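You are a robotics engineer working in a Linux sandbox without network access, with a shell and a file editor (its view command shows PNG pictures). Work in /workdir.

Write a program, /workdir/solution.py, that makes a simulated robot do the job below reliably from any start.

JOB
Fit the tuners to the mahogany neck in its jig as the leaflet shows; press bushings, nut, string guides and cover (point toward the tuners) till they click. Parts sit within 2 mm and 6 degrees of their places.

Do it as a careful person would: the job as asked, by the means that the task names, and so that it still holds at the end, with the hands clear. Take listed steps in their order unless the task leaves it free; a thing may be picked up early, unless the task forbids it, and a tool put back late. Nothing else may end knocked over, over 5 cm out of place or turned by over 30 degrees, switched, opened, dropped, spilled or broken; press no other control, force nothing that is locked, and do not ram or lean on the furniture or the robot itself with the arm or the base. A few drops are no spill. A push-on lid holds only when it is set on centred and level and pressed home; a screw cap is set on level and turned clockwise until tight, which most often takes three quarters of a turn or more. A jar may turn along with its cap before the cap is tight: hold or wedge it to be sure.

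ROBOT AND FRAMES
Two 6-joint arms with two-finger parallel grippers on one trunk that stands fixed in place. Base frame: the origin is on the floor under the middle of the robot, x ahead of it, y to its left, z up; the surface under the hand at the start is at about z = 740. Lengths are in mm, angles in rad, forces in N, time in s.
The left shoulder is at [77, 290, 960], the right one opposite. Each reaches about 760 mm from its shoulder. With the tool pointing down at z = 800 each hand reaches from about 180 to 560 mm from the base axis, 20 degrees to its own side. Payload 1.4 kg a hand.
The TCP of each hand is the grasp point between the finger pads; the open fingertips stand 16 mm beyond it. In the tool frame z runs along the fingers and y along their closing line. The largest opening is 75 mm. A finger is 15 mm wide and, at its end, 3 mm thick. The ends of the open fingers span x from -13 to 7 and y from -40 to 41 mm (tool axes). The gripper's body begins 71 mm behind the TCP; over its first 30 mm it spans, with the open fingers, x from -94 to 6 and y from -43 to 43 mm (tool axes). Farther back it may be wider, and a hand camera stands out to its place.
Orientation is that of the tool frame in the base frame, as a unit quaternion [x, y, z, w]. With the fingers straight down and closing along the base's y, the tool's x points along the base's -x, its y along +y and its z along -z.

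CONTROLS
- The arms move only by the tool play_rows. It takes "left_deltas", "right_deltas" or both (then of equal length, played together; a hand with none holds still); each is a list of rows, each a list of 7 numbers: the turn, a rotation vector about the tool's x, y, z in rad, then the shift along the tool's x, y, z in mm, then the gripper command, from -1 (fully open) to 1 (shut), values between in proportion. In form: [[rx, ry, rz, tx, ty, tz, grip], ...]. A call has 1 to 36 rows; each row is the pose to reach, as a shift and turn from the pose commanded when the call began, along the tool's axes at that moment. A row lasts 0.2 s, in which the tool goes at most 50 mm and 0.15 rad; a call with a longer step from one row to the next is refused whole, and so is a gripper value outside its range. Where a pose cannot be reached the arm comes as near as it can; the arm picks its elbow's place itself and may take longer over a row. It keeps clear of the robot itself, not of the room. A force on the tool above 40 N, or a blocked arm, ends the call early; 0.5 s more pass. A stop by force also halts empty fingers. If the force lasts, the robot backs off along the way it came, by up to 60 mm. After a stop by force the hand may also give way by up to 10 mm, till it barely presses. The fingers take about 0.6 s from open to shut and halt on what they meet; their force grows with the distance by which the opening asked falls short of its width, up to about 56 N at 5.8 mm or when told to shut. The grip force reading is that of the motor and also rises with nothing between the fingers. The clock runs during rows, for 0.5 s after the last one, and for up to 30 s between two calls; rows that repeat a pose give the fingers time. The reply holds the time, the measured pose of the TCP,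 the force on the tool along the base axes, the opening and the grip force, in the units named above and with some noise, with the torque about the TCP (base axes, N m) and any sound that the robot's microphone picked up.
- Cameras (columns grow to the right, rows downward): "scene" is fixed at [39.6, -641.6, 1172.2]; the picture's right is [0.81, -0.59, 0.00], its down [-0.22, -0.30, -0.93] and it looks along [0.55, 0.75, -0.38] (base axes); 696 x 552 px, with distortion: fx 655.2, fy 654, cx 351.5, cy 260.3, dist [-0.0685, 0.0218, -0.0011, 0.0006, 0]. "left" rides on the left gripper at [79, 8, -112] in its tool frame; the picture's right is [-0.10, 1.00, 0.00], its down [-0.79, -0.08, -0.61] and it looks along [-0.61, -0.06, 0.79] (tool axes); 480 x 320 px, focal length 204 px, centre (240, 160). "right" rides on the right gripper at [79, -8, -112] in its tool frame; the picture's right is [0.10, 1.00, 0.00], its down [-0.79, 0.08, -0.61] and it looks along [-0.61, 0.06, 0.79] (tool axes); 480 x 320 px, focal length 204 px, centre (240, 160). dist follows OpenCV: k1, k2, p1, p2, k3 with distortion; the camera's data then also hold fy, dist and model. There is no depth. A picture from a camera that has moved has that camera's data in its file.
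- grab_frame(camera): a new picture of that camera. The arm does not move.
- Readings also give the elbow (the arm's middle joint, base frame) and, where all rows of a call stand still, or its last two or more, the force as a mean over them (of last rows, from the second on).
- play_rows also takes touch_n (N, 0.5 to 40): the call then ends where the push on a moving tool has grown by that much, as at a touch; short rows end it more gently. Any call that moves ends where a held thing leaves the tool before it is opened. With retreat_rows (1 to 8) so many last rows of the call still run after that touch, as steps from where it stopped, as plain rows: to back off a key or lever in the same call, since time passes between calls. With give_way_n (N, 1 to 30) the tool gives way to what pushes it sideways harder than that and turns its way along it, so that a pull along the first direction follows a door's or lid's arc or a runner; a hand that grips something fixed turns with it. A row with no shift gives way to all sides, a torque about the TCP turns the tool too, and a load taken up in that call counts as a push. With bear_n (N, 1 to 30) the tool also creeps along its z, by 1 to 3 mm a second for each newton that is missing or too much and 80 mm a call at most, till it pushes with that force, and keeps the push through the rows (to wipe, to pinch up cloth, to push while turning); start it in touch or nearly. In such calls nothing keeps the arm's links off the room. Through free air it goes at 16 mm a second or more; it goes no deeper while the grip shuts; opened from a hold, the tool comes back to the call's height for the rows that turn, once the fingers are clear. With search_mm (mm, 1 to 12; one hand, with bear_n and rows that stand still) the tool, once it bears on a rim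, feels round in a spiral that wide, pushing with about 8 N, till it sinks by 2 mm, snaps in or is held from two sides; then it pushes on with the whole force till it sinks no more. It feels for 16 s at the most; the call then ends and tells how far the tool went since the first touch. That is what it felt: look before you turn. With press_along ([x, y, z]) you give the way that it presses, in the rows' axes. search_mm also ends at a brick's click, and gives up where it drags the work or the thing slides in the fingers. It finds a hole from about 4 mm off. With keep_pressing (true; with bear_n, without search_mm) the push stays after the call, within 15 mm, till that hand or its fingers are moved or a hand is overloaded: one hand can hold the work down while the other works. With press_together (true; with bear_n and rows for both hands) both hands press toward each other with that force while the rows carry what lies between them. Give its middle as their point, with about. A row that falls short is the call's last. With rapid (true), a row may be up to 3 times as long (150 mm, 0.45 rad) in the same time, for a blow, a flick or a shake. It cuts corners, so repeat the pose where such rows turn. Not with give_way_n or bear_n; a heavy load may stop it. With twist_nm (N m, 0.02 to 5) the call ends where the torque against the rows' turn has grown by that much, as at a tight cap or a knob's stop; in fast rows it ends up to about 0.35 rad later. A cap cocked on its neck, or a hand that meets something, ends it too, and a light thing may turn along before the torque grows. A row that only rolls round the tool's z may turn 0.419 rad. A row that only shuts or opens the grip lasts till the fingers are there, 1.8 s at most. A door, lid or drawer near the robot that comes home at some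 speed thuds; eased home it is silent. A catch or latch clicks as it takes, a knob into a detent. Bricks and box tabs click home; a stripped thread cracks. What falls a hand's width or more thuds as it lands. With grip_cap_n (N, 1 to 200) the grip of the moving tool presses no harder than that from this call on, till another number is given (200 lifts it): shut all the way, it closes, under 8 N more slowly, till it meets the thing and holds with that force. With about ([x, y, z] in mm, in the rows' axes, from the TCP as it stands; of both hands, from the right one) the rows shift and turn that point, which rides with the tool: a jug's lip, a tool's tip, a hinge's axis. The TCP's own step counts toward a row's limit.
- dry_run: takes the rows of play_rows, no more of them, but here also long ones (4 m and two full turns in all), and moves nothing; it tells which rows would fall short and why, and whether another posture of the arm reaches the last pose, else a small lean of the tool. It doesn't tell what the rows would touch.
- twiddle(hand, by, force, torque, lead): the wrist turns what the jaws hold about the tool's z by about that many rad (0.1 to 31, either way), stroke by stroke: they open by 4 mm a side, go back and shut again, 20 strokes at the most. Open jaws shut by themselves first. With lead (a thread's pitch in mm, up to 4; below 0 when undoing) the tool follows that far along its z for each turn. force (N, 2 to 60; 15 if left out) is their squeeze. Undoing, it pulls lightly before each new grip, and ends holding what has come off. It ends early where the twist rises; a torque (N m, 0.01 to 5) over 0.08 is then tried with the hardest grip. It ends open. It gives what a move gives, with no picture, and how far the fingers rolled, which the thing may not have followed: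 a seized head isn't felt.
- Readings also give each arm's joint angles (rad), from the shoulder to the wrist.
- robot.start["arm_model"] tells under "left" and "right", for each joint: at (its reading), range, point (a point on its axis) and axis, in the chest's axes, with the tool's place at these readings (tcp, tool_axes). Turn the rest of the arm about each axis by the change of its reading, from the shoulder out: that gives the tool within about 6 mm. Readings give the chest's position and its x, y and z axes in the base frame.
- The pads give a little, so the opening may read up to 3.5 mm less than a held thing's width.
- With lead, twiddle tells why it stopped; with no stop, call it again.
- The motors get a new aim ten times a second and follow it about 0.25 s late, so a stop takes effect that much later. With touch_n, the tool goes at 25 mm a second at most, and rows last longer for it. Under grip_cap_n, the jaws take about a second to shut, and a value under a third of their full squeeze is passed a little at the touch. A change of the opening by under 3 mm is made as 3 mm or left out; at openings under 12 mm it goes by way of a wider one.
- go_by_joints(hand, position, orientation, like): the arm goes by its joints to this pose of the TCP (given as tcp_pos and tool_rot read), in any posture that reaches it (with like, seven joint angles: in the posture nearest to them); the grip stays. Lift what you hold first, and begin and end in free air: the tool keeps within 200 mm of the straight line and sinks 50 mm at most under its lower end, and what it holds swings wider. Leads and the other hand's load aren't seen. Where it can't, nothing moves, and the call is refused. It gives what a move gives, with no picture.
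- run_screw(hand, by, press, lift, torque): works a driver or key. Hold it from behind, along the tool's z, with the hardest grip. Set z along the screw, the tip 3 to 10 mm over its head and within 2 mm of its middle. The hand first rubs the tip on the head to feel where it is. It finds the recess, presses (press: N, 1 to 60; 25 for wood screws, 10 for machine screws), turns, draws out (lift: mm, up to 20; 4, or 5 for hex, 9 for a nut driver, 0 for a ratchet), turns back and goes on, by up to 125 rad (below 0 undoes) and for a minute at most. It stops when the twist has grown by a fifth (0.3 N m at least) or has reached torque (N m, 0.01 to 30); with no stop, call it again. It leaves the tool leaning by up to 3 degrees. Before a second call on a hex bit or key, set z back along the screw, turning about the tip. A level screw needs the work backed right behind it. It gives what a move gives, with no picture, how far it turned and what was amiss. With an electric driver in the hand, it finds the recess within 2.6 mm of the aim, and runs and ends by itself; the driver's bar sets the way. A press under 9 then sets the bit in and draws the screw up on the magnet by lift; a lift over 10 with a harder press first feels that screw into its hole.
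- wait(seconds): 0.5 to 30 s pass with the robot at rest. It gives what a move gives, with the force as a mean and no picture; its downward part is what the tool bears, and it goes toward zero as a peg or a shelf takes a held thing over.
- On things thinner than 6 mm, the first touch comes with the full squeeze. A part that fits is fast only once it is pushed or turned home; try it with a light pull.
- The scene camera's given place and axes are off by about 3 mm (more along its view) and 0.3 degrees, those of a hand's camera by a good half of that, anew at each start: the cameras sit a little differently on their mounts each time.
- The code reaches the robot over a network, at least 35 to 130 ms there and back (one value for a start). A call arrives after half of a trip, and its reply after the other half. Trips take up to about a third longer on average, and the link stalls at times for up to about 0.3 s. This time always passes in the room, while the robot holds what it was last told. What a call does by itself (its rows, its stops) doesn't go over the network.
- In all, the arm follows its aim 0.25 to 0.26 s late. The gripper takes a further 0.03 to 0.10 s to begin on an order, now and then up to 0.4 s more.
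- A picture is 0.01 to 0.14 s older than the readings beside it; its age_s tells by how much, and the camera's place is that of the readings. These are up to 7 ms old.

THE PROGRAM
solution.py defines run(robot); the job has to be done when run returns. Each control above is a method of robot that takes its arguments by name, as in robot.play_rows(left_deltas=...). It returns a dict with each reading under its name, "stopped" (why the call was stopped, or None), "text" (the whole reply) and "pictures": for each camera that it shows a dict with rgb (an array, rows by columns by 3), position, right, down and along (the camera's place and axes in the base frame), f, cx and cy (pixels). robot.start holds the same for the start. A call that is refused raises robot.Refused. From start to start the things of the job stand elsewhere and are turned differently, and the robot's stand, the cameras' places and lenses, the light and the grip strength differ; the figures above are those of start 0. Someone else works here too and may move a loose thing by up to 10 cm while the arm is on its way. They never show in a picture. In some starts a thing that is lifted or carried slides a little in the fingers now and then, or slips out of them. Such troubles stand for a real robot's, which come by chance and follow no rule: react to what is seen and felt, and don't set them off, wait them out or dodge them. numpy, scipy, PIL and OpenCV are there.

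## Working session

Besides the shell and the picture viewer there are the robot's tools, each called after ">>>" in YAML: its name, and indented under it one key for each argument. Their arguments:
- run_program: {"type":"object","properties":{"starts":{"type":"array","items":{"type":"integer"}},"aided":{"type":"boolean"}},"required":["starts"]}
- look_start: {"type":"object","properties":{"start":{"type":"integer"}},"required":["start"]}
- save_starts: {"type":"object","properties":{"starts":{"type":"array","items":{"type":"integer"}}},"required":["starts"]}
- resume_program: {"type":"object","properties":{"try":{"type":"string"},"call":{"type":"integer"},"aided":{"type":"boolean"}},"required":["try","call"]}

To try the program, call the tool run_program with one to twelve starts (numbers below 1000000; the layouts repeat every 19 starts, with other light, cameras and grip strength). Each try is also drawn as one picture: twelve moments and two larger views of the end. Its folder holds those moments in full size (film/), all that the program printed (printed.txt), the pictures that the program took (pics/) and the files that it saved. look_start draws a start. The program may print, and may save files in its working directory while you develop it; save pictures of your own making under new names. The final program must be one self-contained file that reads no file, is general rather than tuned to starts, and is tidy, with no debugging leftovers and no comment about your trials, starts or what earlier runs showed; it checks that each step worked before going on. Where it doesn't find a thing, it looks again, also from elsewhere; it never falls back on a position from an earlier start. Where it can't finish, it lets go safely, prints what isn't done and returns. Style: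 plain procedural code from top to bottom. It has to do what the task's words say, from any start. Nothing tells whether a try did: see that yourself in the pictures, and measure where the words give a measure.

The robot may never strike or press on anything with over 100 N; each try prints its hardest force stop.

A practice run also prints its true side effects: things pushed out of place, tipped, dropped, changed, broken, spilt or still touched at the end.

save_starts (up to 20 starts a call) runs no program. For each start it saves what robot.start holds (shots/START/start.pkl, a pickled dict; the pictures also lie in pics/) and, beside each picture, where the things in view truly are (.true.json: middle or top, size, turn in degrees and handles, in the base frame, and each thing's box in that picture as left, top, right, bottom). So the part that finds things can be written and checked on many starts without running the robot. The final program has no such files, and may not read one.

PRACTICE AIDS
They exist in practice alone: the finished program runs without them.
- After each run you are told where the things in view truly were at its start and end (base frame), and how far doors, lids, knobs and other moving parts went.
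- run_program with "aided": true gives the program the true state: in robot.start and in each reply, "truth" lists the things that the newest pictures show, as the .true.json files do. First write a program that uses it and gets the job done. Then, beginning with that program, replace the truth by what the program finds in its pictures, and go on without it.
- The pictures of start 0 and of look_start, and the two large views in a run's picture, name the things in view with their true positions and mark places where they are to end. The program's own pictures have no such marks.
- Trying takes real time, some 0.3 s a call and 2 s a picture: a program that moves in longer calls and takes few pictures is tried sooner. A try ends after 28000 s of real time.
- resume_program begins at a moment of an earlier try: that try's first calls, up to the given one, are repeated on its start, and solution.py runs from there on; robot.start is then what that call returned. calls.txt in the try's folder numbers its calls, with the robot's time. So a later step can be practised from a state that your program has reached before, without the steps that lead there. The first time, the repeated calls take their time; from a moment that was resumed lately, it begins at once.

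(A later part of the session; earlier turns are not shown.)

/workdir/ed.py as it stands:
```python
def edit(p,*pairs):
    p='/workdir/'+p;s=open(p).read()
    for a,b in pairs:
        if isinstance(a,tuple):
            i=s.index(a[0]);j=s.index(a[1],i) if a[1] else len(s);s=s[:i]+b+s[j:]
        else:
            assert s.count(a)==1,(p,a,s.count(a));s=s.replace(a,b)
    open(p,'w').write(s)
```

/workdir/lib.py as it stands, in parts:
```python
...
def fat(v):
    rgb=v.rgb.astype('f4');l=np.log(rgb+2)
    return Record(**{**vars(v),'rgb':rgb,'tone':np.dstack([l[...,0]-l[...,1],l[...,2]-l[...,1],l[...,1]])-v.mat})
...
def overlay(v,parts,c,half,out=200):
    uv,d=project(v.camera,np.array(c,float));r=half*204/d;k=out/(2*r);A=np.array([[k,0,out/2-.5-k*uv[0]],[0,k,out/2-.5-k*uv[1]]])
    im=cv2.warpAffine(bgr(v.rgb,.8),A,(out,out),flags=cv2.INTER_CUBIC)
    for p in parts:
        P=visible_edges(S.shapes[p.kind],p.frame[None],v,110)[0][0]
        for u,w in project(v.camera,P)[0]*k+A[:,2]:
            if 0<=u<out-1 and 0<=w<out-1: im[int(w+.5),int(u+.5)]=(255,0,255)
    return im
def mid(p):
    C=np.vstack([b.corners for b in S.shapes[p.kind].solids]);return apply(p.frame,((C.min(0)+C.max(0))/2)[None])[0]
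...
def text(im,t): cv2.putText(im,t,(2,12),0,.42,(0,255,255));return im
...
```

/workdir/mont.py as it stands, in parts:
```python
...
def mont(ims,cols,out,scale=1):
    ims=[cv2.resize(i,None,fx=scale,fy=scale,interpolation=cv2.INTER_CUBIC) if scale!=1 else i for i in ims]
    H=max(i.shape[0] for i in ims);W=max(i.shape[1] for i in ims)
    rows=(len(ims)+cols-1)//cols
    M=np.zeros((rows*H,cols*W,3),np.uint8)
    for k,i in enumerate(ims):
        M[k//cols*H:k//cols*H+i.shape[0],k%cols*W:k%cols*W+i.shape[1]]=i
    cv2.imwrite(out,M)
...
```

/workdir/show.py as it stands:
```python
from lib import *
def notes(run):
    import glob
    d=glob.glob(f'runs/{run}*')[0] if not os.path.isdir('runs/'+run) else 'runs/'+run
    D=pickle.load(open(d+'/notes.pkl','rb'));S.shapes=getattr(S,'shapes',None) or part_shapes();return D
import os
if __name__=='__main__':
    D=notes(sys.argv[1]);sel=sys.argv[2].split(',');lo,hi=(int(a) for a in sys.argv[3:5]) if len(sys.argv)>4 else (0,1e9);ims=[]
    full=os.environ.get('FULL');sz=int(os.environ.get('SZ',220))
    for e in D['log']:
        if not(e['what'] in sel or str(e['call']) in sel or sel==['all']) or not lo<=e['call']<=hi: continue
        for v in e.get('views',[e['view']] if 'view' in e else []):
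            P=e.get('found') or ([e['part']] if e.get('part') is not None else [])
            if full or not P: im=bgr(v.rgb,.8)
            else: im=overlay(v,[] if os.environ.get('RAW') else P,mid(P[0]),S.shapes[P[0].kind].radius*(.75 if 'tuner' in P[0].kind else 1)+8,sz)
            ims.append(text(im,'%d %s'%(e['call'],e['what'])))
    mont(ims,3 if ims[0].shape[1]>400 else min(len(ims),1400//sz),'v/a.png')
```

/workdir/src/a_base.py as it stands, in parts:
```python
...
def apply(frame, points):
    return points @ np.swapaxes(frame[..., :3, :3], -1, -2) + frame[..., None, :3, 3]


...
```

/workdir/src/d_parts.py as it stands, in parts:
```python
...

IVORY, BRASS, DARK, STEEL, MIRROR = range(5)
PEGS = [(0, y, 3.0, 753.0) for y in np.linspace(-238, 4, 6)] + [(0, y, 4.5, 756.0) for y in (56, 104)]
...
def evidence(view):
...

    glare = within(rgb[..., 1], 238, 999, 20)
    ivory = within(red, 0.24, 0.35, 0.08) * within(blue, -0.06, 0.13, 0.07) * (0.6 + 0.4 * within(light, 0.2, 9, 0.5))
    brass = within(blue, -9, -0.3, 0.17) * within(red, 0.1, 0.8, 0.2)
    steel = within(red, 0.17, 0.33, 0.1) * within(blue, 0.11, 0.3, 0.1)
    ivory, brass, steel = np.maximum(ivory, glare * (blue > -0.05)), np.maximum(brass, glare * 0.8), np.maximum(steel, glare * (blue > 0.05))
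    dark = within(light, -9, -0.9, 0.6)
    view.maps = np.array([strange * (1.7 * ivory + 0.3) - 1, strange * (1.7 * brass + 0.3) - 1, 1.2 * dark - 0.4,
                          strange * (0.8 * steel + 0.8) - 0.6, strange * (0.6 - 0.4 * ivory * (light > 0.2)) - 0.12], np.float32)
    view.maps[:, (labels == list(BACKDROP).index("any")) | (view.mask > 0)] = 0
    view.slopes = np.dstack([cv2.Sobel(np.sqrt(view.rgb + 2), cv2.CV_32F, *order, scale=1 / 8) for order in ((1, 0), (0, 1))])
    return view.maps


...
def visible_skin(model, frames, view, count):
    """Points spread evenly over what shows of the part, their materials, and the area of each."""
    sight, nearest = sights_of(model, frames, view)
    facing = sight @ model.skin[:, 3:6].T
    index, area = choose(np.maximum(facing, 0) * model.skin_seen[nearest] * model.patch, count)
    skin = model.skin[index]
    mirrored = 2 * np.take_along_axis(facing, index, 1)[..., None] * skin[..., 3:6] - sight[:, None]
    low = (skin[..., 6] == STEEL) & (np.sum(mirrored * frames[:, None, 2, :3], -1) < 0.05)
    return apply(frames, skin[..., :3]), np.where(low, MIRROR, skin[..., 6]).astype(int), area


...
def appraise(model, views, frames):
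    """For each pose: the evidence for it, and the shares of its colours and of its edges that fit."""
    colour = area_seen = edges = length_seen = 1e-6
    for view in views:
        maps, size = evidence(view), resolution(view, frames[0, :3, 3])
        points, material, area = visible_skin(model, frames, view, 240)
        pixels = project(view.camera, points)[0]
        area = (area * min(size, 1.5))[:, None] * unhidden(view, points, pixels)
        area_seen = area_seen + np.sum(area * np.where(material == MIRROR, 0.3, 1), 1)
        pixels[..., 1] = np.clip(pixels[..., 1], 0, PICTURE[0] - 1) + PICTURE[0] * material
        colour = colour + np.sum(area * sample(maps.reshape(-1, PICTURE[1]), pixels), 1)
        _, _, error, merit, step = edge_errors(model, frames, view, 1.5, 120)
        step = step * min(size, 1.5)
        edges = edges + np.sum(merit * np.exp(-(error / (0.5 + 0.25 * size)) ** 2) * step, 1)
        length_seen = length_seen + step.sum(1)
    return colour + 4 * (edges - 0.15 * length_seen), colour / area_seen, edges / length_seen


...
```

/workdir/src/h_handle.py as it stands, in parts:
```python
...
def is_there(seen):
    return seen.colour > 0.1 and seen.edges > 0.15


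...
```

View /workdir/v/a.png

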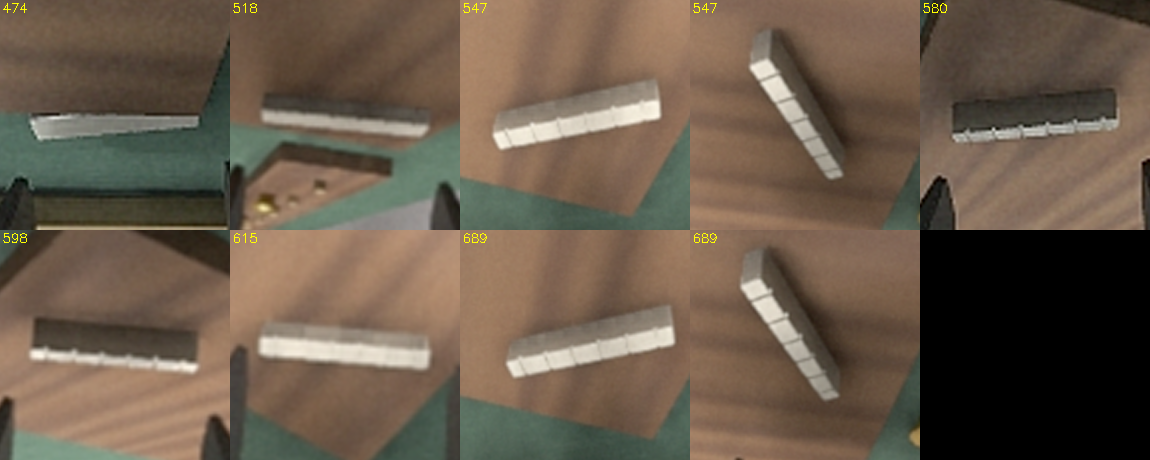

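```bash
cd /workdir && python - <<'E'
from ed import edit
edit('src/d_parts.py',
("IVORY, BRASS, DARK, STEEL, MIRROR = range(5)","IVORY, BRASS, DARK, STEEL, MIRROR, SHADED = range(6)"),
("strange * (0.6 - 0.4 * ivory * (light > 0.2)) - 0.12], np.float32)","strange * (0.6 - 0.4 * ivory * (light > 0.2)) - 0.12,\n                          strange * (0.7 * ivory + 0.6) - 0.3], np.float32)"),
("    return apply(frames, skin[..., :3]), np.where(low, MIRROR, skin[..., 6]).astype(int), area",
"""    steep = (skin[..., 6] == IVORY) & (np.sum(skin[..., 3:6] * frames[:, None, 2, :3], -1) < 0.45)
    return apply(frames, skin[..., :3]), np.select([low, steep], [MIRROR, SHADED], skin[..., 6]).astype(int), area"""),
("np.where(material == MIRROR, 0.3, 1)","np.array([1, 1, 1, 1, 0.3, 0.5])[material]"))
edit('src/h_handle.py',("return seen.colour > 0.1 and seen.edges > 0.15","return seen.colour + 2 * seen.edges > 0.45 and seen.edges > 0.12 and seen.colour > -0.15"))
E

```

```text
(no output)
```

>>> resume_program:
  try: "runs/042_start0"
  call: 457
  aided: true

```text
start 0: the program ran to its end; ended at 838 s after 204 calls; force stops 0; side effects: none; picture: runs/044_start0/film.png
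truly, at the start (base frame, mm): mahogany neck middle [605.0, 210.0, 777.0], turned -89.0 degrees; bass side tuner middle [390.0, -178.0, 767.0], turned -9.0 degrees; bass side tuner middle [501.0, -172.0, 767.0], turned 24.0 degrees; bass side tuner middle [565.0, -140.0, 767.0], turned -104.0 degrees; treble side tuner middle [362.0, -264.0, 767.0], turned -27.0 degrees; treble side tuner middle [474.0, -252.0, 767.0], turned -153.0 degrees; treble side tuner middle [578.0, -270.0, 767.0], turned 39.0 degrees; tuner bushing middle [352.0, 190.0, 753.0], turned 86.0 degrees; tuner bushing middle [398.0, 351.0, 744.0], turned 168.0 degrees; tuner bushing middle [396.0, -75.0, 744.0], turned -90.0 degrees; tuner bushing middle [382.0, 43.0, 753.0], turned 158.0 degrees; tuner bushing middle [392.0, 246.0, 746.0], turned 94.0 degrees; tuner bushing middle [375.0, -12.0, 753.0], turned -56.0 degrees; bone nut middle [395.0, 410.0, 742.0], turned 178.0 degrees; truss rod cover middle [332.0, 259.0, 751.0], turned 0.0 degrees; string guide middle [317.0, 328.0, 744.0], turned 25.0 degrees
truly, at the end (base frame, mm): mahogany neck middle [494.0, 221.0, 783.0], turned -90.0 degrees; bass side tuner middle [528.0, -20.0, 777.0], turned -90.0 degrees; bass side tuner middle [528.0, 20.0, 777.0], turned -90.0 degrees; treble side tuner middle [456.0, -19.0, 777.0], turned 90.0 degrees; treble side tuner middle [457.0, 20.0, 777.0], turned 90.0 degrees; treble side tuner middle [456.0, -59.0, 777.0], turned 90.0 degrees; tuner bushing middle [351.0, 190.0, 753.0], turned 86.0 degrees; tuner bushing middle [398.0, 351.0, 744.0], turned 168.0 degrees; tuner bushing middle [437.0, -112.0, 744.0], turned -85.0 degrees; tuner bushing middle [382.0, 43.0, 753.0], turned 158.0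 degrees; tuner bushing middle [392.0, 246.0, 746.0], turned 94.0 degrees; tuner bushing middle [375.0, -12.0, 753.0], turned -56.0 degrees; bone nut middle [493.0, 87.0, 795.0], turned -90.0 degrees; truss rod cover middle [332.0, 259.0, 751.0], turned 0.0 degrees; string guide middle [317.0, 328.0, 744.0], turned 25.0 degrees; string guide middle [474.0, 54.0, 786.0], turned 151.0 degrees
661 134s
```

```bash
cd /workdir && grep -v 'nudge\|settle\|slots\|aside\|inspect' runs/044_start0/log.txt | cut -c1-150 | head -50
```

```text
468 plan move=hand=left width=43.00 direct=False cost=23.03
473 before view=m134/39 part=<nut [-102.3  426.5  742.9] t90 c0.29 e0.65> change=[-0.1  0.1  0.3 -0.3  0.   0. ]
478 shut miss=[ 0.2 -0.2  0.1  2.3  0.1  0.6] width=41.80
486 held view=m74/0 part=<nut [-107.  -140.9  762.1] t81 c0.00 e0.00>
505 plan move=hand=right width=43.00 direct=False cost=14.33
510 before view=m77/0 part=<nut [-107.3 -145.2  751.8] t91 c0.70 e0.49> change=[ 0.7  0.3 -0.2  0.3 -0.7  0.1]
515 shut miss=[ 0.5  0.2 -0.8  0.   0.4  0.1] width=41.80
523 held view=m135/20 part=<nut [-107.5 -149.2  760.9] t12 c0.00 e0.00>
568 plan move=hand=left width=43.00 direct=True cost=2.70
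573 before view=m92/1 part=<nut [-107.9 -148.1  749.1] t0 c0.50 e0.61> change=[-0.2 -0.   0.3  0.2  0.1 -0. ]
583 shut miss=[ 1.   0.7 -0.1 -1.3  0.1 -0.2] width=41.80
584 checkpoint name=None
591 held view=m161/47 part=<nut [  2.3 106.8 804.7] t0 c0.00 e0.00>
596 tap aim=[0. 0. 0.] before=[-0.2  0.1 -1.6] off=[ 0.8 -0.2  3.5]
597 sink z=2.57
600 inhand view=m149/42 part=<nut [  1.3 105.7 793.4] t0 c0.00 e0.00>
601 press force=5 read=[0.3 0.4 6.8] moved=[ 0.2  0.  -0.   0.1  0.1 -0.8]
602 press force=10 read=[ 0.7  0.7 11.8] moved=[ 0.4 -0.   0.3  0.3  1.4 -1.9]
603 press force=15 read=[ 1.1  0.2 17.7] moved=[ 0.5 -0.1  0.2 -0.3  1.7 -2.7]
604 press force=20 read=[-0.5  1.3 20.9] moved=[ 0.8  0.1  0.2 -0.9  1.3 -4. ]
605 press force=24 read=[-0.4  0.1 24.4] moved=[ 0.9  0.5  0.2 -3.2  2.8 -5.9]
606 press force=28 read=[-1.5  0.3 27.5] moved=[  1.5   1.2   0.1  -5.4   4.1 -11. ]
609 checkpoint name=None
618 measure views=m127/38,m98/98 part=<nut [  1.1 105.5 791.4] t3 c0.13 e0.69> off=[ 3.  -0.2 -0.2  0.3  0.5  0.9]
618 pressplan hand=left cost=-0.12 yaw=10 pitch=20
642 touch view=m212/158 part=<nut [  1.1 105.5 791.4] t3 c0.00 e0.00> miss=[-1.6  0.7 -3.3]
643 press force=5 read=[0.4 0.4 9.7] moved=[ 0.  -0.   0.2 -0.8 -0.3 -0.8]
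644 press force=10 read=[ 0.  -0.4 14.5] moved=[ 0.  -0.   0.2 -1.2  0.2 -1.6]
645 press force=15 read=[-1.6  0.7 18.8] moved=[ 0.1  0.1  0.2 -1.9  0.1 -2.8]
646 press force=20 read=[-0.6 -0.4 22.2] moved=[ 0.3  0.6  0.4 -4.4  1.6 -4.8]
647 press force=24 read=[ 0.4 -0.7 26.1] moved=[ 0.5  1.   0.2 -5.7  1.8 -6.9]
648   >> play_rows heard: snap
648 press force=28 read=[ 0.5 -0.6 30.6] moved=[  0.8   1.4   0.2  -7.9   3.  -11.2]
661 measure views=m117/39,m178/131 part=<nut [  1.4 105.3 790.4] t0 c0.31 e0.72> off=[ 0.4 -0.1  0.2  0.7  0.3 -0.1]
```

```bash
cd /workdir && awk '$1>=619 && $1<=642' runs/044_start0/log.txt | grep settle | cut -c1-60 | tr '\n' ';'; cat > t4.py <<'E'
from show import *
D=notes('044');ims=[]
for e in D['log']:
    if e['what'] in('touch','inhand','measure'):
      for v in e.get('views',[e.get('view')]):
        v=fat(v);p=e['part']
        ims.append(text(overlay(v,[p],mid(p),28,400),str(e['call'])))
mont(ims,3,'v/a.png')
E
python t4.py
```

```text
623 settle miss=[-0.1 -0.1 -3.1] across=1.50 q3=1.34;624 settle miss=[ 1.4 -0.6  1.3] across=1.50 q3=1.35;625 settle miss=[ 1.6 -0.1  2.2] across=1.50 q3=1.34;627 settle miss=[ 0.6  0.5 -0.5] across=0.70 q3=1.34;628 settle miss=[-1.   0.4 -0.8] across=0.70 q3=1.34;629 settle miss=[-1.3  0.1 -0.3] across=0.70 q3=1.33;630 settle miss=[-0.8  1.2 -0.5] across=0.70 q3=1.34;631 settle miss=[-0.8  1.1 -3.4] across=0 q3=1.33;632 settle miss=[-0.9  1.1 -0.4] across=0.70 q3=1.33;633 settle miss=[-0.9  0.9 -0.4] across=0.70 q3=1.33;634 settle miss=[-1.1  0.6 -0.4] across=0.70 q3=1.33;635 settle miss=[-1.1  0.4 -0.3] across=0.70 q3=1.33;636 settle miss=[-1.1  0.8 -3.1] across=0 q3=1.33;637 settle miss=[-1.4  0.8 -0.5] across=0.70 q3=1.33;638 settle miss=[-1.6  0.9 -0.4] across=0.70 q3=1.33;639 settle miss=[-1.1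  1.7 -0.1] across=0.70 q3=1.33;640 settle miss=[-1.2  1.4 -0.3] across=0.70 q3=1.33;641 settle miss=[-1.2  0.9 -2.7] across=0 q3=1.35;
```

View /workdir/v/a.png

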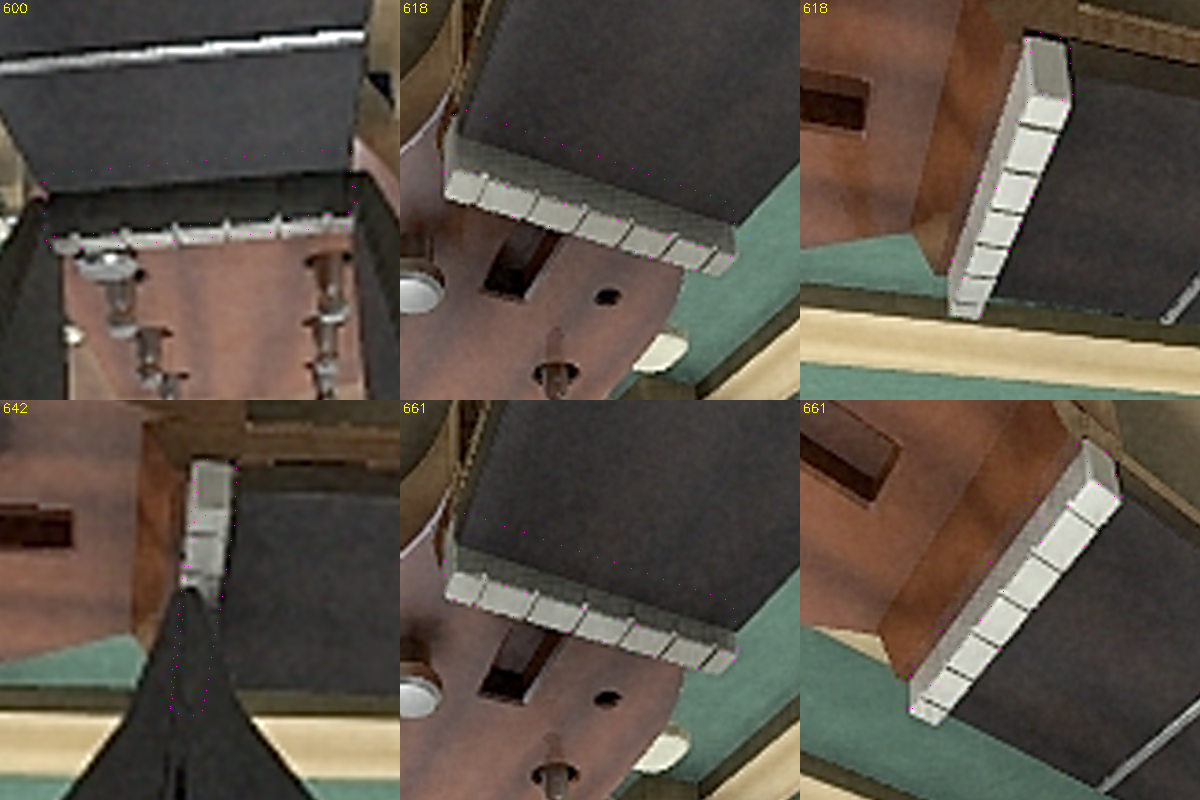

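```bash
cd /workdir && wc -l src/*.py && cat src/h_handle.py src/i_job.py
```

```text
   210 src/a_base.py
   119 src/b_views.py
   195 src/c_bench.py
   467 src/d_parts.py
   282 src/e_motion.py
   129 src/f_survey.py
   268 src/g_plan.py
   286 src/h_handle.py
    45 src/i_job.py
   134 src/j_neck.py
   103 src/k_fit.py
    27 src/z_run.py
  2265 total


# ---------------------------------------------------------------- looking closely

def landmarks_in(cameras):
    """Roughly how many landmarks each of these cameras would have near by in its picture."""
    frames = np.array([S.body[name] for name in BODY_STATE])[S.marks[::6, 16].astype(int)]
    local = apply(inverse(cameras), apply(frames, S.marks[::6, None, :3])[:, 0])
    x, y, depth = np.moveaxis(local, -1, 0)
    return np.sum((abs(x) < 1.1 * depth) & (y > -0.75 * depth) & (y < 0.2 * depth) & (depth < 300), 1)


def close_views(spot, radius, count=2, hands=HANDS):
    """Looks at a spot from near by, each time from another side."""
    choices = np.array([(yaw, pitch, distance) for yaw in np.arange(0, 360, 20) * DEG
                        for pitch in np.array([-10, 8, 22, 34]) * DEG for distance in (115, 135, 160, 190, 230) if distance > 3.5 * radius])
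    rotations = np.array([pointing_down(yaw, pitch) for yaw, pitch, _ in choices])
    sights = rotations @ [-np.sin(0.24), 0, np.cos(0.24)]
    line = spot - sights[:, None] * np.arange(12, 90, 3.0)[:, None]
    blocked = np.any(ground_at(line) > line[..., 2] - 3, 1)
    tools, costs = {}, {}
    for hand in hands:
        tools[hand] = pose(rotations, spot - sights * choices[:, 2:] - rotations @ S.arm[hand].mount[:3, 3])
        costs[hand] = (0.4 * reach_cost(hand, tools[hand]) + body_cost(tools[hand]) + choices[:, 2] / 50 + 4 * blocked
                       + 2 * abs(choices[:, 1] - 0.4) + clash_cost(shifted(tools[hand], -14 * Z), S.arm[hand].width)
                       + 3 * np.exp(-landmarks_in(tools[hand] @ S.arm[hand].mount) / 10))
    views = []
    for _ in range(count + 3):
        hand = min(hands, key=lambda each: costs[each].min() - 1.0 * (each == S.active))
        k = costs[hand].argmin()
        if len(views) == count or costs[hand][k] == np.inf:
            break
        for each in hands:
            costs[each] += 3 * np.exp(-(length(sights - sights[k]) / 0.55) ** 2)
        costs[hand][k] = np.inf
        if can_reach(hand, [tools[hand][k]]):
            travel(hand, tools[hand][k])
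            views.append(look(hand))
    if not views:
        raise Setback("no camera gets near")
    return views


def inspect(part):
    """Looks at a loose part afresh; it is struck off the list if it is gone."""
    map_obstacles()
    model, spot = S.shapes[part.kind], middle_of(part)
    views = close_views(apply(part.frame, model.hull).mean(0), model.radius)
    S.parts.remove(part)
    kinds = [kind for kind, each in S.shapes.items() if each.colour == model.colour]
    area = [(spot[k] - model.radius - 8, spot[k] + model.radius + 8) for k in (0, 1)]
    found = sorted(find_parts(views, area, kinds, S.parts), key=lambda each: length(middle_of(each) - spot))
    S.parts += found
    note("inspect", views=views, part=part, found=found)
    if not found or found[0].kind != part.kind:
        S.missed_at = None if found else spot
        raise Setback(f"the {part.kind} isn't where it was")
    found[0].tries, found[0].failed = part.tries, part.failed
    if part.kind == "nut":
        find_nut_top(found[0], views)
    if not model.spins:
        found[0].frame = upright_spin(found[0].frame)
    return found[0]


def information(rotation, spreads):
    """The information matrix of a pose whose turns and shifts along these axes have such spreads."""
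    axes = np.kron(np.eye(2), rotation)
    return axes @ np.diag(1 / np.square(spreads)) @ axes.T


def refit(kind, views, frame, axes, spreads, steps=np.zeros((0, 6))):
    """Fits a part near an expected pose, starting from that pose and from these twists of it."""
    model = S.shapes[kind]
    prior, hub = information(axes, spreads), apply(frame, np.array([model.weight], float))[0]
    twists = np.vstack([np.zeros(6), steps]) @ np.kron(np.eye(2), axes).T
    frames = refine(model, views, np.array([twisted(frame, twist, hub) for twist in twists]), prior, False, (2.0, 1.4, 1.0, 0.8))
    score, colour, edges = appraise(model, views, frames)
    k = np.argmax(score - 0.012 * abs(score.max()) * np.sqrt(np.sum(twists @ prior * twists, 1)))
    return Record(kind=kind, frame=frames[k], score=score[k], colour=colour[k], edges=edges[k])


def star(*sizes):
    """Twists of these sizes along each of the six axes, either way."""
    steps = np.vstack([np.diag(size) for size in sizes])
    return np.vstack([steps, -steps])[np.tile(steps.any(1), 2)]


def is_there(seen):
    return seen.colour + 2 * seen.edges > 0.45 and seen.edges > 0.12 and seen.colour > -0.15


def measure(kind, goal, rise):
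    """How a part sits that should be at a goal, or up to so far above it; None if it isn't to be seen there."""
    model = S.shapes[kind]
    map_obstacles()
    views = close_views(apply(goal, model.hull).mean(0), model.radius)
    steps = np.vstack([star([0.2, 0.2, 0, 1.5, 1.5, 0]) + np.r_[np.zeros(5), lift] for lift in (0, rise)] + [np.r_[np.zeros(5), rise / 2]])
    seen = refit(kind, views, goal, np.eye(3), [0.1, 0.1, 0.1, 2, 2, 3], steps)
    note("measure", views=views, part=seen, off=twist_between(goal, seen.frame))
    return seen.frame if is_there(seen) else None


def slot_signs(frame, view):
    """How much darker a nut in this pose is where its string slots would be than between them; negative if no darker."""
    sight = unit(apply(inverse(frame), view.camera[None, :3, 3])[0] - [0, 0, 9.6])
    bands = [(np.linspace((0, -1.8, 9.6), (0, 1.8, 9.6), 8), sight[2]),
             (np.linspace((0, 2.45, 8.2), (0, 2.45, 10), 8) * [1, np.sign(sight[1]), 1], abs(sight[1]))]
    places = np.linspace(-1, 1, 5)[:, None, None] + np.arange(-17.5, 18, 3.5)[:, None] + np.linspace(-0.6, 0.6, 5)
    signs = 0.0
    for band, facing in bands:
        pixels = project(view.camera, (band + places[..., None, None] * X) @ frame[:3, :3].T + frame[:3, 3])[0]
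        if facing > 0.2 and not sample(view.mask, pixels, cv2.INTER_NEAREST).any():
            light = sample(view.rgb.mean(2), pixels, cv2.INTER_CUBIC)
            light = light.mean(3).min(2) / light.max()
            signs += facing * (np.mean(light[:, 1::2] - (light[:, :-1:2] + light[:, 2::2]) / 2, 1).max() - 0.05)
    return signs


def find_nut_top(nut, views):
    """Settles which long edge of the nut is its top, with more views if these leave it in doubt."""
    flipped = nut.frame @ pose(turn(np.pi * X), 9.6 * Z)
    lead = sum(slot_signs(nut.frame, view) - slot_signs(flipped, view) for view in views)
    note("slots", lead=lead)
    if abs(lead) < 0.12:
        lead += sum(slot_signs(nut.frame, view) - slot_signs(flipped, view) for view in close_views(middle_of(nut), 22, 5))
        note("slots", lead=lead)
    if lead < 0:
        nut.frame = flipped


# ---------------------------------------------------------------- picking up and setting down

def approach_of(tool):
    """The way up that keeps a part between the open fingers."""
    return unit(Z - tool[:3, 1] * tool[2, 1])


def squeezed(kind, frame, grip):
    """A part's pose in the tool frame once the pads have lined it up as the grip intends."""
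    closing = grip[:3, 1]
    wanted = frame[:3, :3].T @ Y
    closing = unit(wanted * [1, 1, 0]) if kind not in ("nut", "cover") else closing
    centre = apply(frame, grip[None, :3, 3] + 12 * grip[:3, 2])[0]
    frame = twisted(frame, np.r_[np.cross(frame[:3, :3] @ closing, Y), 0, 0, 0], centre)
    return shifted(frame, Y * (inverse(grip)[1, 3] - frame[1, 3]))


def feasible_move(part, goal, detour):
    """The best move for a part among those that the robot says it can make."""
    map_obstacles(part)
    for _ in range(8):
        move = plan_move(part, goal, detour)
        tool = part.frame @ move.grip
        part.failed.append((move.hand, tool))
        if can_reach(move.hand, [shifted(tool, 25 * approach_of(tool)), tool]):
            return move
    raise Setback(f"no arm gets at the {part.kind}")


def pick(part, move, goal):
    hand, arm = move.hand, S.arm[move.hand]
    tool = part.frame @ move.grip
    way, height = approach_of(tool), 28 if part.kind.endswith("tuner") or part.lodged else 17
    arm.grip = 1 - (move.width + OPENING) / 37.5
    travel(hand, shifted(tool, (height + 4) * way))
    settle(hand, shifted(tool, height * way), 2.5, 3, 2, pace=6)
    view = look(hand)
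    seen = refit(part.kind, [view], part.frame, np.eye(3), [0.01, 0.01, 0.02, 1, 1, 0.1], star([0, 0, 0, 2, 2, 0]))
    note("before", view=view, part=seen, change=twist_between(part.frame, seen.frame))
    part.lodged = False
    if not is_there(seen):
        raise Setback(f"the {part.kind} isn't where it was")
    tool = seen.frame @ move.grip
    settle(hand, shifted(tool, (height - 7) * way), 1.5, 3, 3, pace=5)
    for _ in range(3):
        settle(hand, shifted(tool, 4 * way), 1.3, 2, 3, pace=5)
        if settle(hand, tool, 1.7, 0.8, 3):
            break
    set_fingers(hand, 0)
    reached = tool_pose(hand)
    note("shut", miss=twist_between(tool, reached), width=arm.width)
    arm.held = Record(kind=part.kind, frame=squeezed(part.kind, inverse(reached) @ seen.frame, move.grip), width=move.width, goal=goal)
    check_grip(hand)
    S.parts.remove(part)
    glide(hand, shifted(reached, 25 * way), 8)


def hold_over(hand, goals, height):
    """Brings the held part over the handiest of these goals, and gives that goal."""
    held = S.arm[hand].held
    map_obstacles()
    tools = goals @ inverse(held.frame)
    costs = np.min([pose_cost(hand, shifted(tools, lift * Z), held.width + OPENING) + 2 * lift for lift in (0.5, 1.5, 3)], 0)
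    for k in np.argsort(costs)[:4]:
        if costs[k] < np.inf and can_reach(hand, [shifted(tools[k], height * Z), tools[k]]):
            travel(hand, shifted(tools[k], (height + 6) * Z))
            settle(hand, shifted(tools[k], height * Z), 2, 2, 2, pace=6)
            view = look(hand)
            note("held", view=view, part=Record(kind=held.kind, frame=tool_pose(hand) @ held.frame))
            return goals[k]
    raise Setback(f"the {held.kind} can't be brought to its place in this grip")


def bring(hand, frame, across, along, tries):
    """Nudges the held part to a pose, minding its foot most; gives how far the foot is then off."""
    held = S.arm[hand].held
    tool, foot = frame @ inverse(held.frame), held.frame[:3, 3]
    settle(hand, tool, across, along, tries, foot)
    return -miss_of(hand, tool, foot)


def lower_into(hand, goal, depth, taps=26):
    """Lowers the held part into a recess; as long as it lands on the rim, it is lifted and tried a little farther off."""
    rims = [depth - 0.4]
    for tap in range(taps):
        aim = turn(2.4 * tap * Z) @ X * 0.5 * np.sqrt(max(tap - 1, 0))
        before = bring(hand, shifted(goal, aim + (depth + 1.8) * Z), 0.7, 1.0, 4)
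        off = aim + bring(hand, shifted(goal, aim + (depth - 5) * Z), 0, 0, 1) + (depth - 5) * Z
        note("tap", aim=aim, before=before, off=off)
        if off[2] < np.median(rims) - 0.8:
            off[2] = bring(hand, shifted(goal, off * [1, 1, 0]), 0, 0, 1)[2]
            note("sink", z=off[2])
        if off[2] < depth - 3.2:
            return
        rims.append(off[2])
    raise Setback(f"the {S.arm[hand].held.kind} won't go into its place")


def let_go(hand):
    """Opens the fingers a little and lifts them clear."""
    arm, tool = S.arm[hand], tool_pose(hand)
    held, arm.held = arm.held, None
    S.parts.append(new_part(held.kind, tool @ held.frame))
    set_fingers(hand, max(held.width + OPENING, 13))
    glide(hand, shifted(tool, 30 * approach_of(tool)), 6)
    return S.parts[-1]


def set_aside(hand):
    """Sets the held part down where it can be gripped afresh."""
    held = S.arm[hand].held
    map_obstacles()
    finishing = {each: finishing_costs(each, held.kind, held.goal) for each in HANDS}
    _, tool, cost = staging(hand, held.kind, inverse(held.frame)[None], np.array([held.width + OPENING]), np.zeros(1), held.goal, finishing)
    if cost == np.inf:
        raise Setback(f"there is nowhere to set the {held.kind} down")
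    frame = hold_over(hand, (tool @ held.frame)[None], 12)
    bring(hand, shifted(frame, 4 * Z), 2, 1.5, 2)
    bring(hand, shifted(frame, -0.3 * Z), 2.5, 0.8, 2)
    note("aside", off=twist_between(frame, tool_pose(hand) @ held.frame), part=Record(kind=held.kind, frame=frame))
    return let_go(hand)


def fetch(kind, goal):
    """Gets a loose part of this kind into a hand, in a grip that serves to bring it to the goal."""
    loose = [part for part in S.parts if part.kind == kind and not part.fitted]
    if not loose:
        raise Setback(f"no loose {kind} is in sight")
    part = min(loose, key=lambda each: length(middle_of(each) - goal[:3, 3]) + 300 * each.tries)
    for detour in (3.5, 5, 7, 10, 14, 20):
        part.tries += 1
        part = part if part.lodged else inspect(part)
        move = feasible_move(part, goal, detour)
        note("plan", move=move)
        pick(part, move, goal)
        if move.direct:
            return move.hand
        part = set_aside(move.hand)
    raise Setback(f"the {kind} won't come to hand")


def sits_well(frame, goal, round_part, across, low, high, lean):
    """Whether a pose is so near a goal: sideways, in height and in its turn."""
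    off = twist_between(goal, frame)
    return length(off[3:5]) < across and low < off[5] < high and length(off[:2]) < lean and (round_part or abs(off[2]) < lean)


def confirm(part, goal, rise, *limits):
    """Looks whether a part is in its place; if not, it counts as loose again."""
    frame = measure(part.kind, goal, rise)
    part.fitted = frame is not None and sits_well(frame, goal, not S.shapes[part.kind].spins, *limits)
    if frame is not None:
        part.frame, part.lodged = frame, not part.fitted
    if not part.fitted:
        raise Setback(f"the {part.kind} doesn't sit in its place")


# ---------------------------------------------------------------- the tuners

POCKET_FLOOR, POCKET_DEPTH = 759.3, 5.7
TUNER_LIMITS = (2.4, -2.0, 2.0, 4.5 * DEG)


def tuner_place(x, y):
    return "far tuner" if x > 0 else "near tuner", S.body["jig"] @ pose(turn(Z * np.pi * (x < 0)), (x, y, POCKET_FLOOR))


def part_at(kind, goal):
    """The part of this kind that is fitted at a goal, or None."""
    return next((part for part in S.parts if part.fitted and part.kind == kind and length(part.frame[:3, 3] - goal[:3, 3]) < 12), None)


def seat_tuner(x, y):
    hand = fetch(*tuner_place(x, y))
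    hold_over(hand, tuner_place(x, y)[1][None], POCKET_DEPTH + 7)
    goal = tuner_place(x, y)[1]
    lower_into(hand, goal, POCKET_DEPTH)
    bring(hand, goal, 1.5, 0.7, 2)
    part = let_go(hand)
    disturb("jig", [0, 0, 0.0005, 0.2, 0.2, 0], 240 * Y)
    confirm(part, goal, POCKET_DEPTH, *TUNER_LIMITS)


def seat_tuners():
    """Fills the nest, the far row first, until a look at it shows all six tuners in place."""
    for _ in range(4):
        for x, y in sorted(POSTS, key=lambda post: -post[0]):
            if not part_at(*tuner_place(x, y)):
                accomplish("a tuner", tuner_place(x, y)[0], seat_tuner, x, y)
        map_obstacles()
        views = close_views(S.body["jig"][:3, 3] + 775 * Z, 50, 3)
        for x, y in POSTS:
            part = part_at(*tuner_place(x, y))
            seen = refit(part.kind, views, part.frame, np.eye(3), [0.02, 0.02, 0.05, 1, 1, 0.5], star([0, 0, 0, 1.5, 1.5, 0]))
            note("seated", part=seen, off=twist_between(tuner_place(x, y)[1], seen.frame))
            part.fitted = is_there(seen) and sits_well(seen.frame, tuner_place(x, y)[1], False, *TUNER_LIMITS)
            part.frame = seen.frame
        if all(part_at(*tuner_place(x, y)) for x, y in POSTS):
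            return
    raise Setback("the tuners don't stay in the nest")
```

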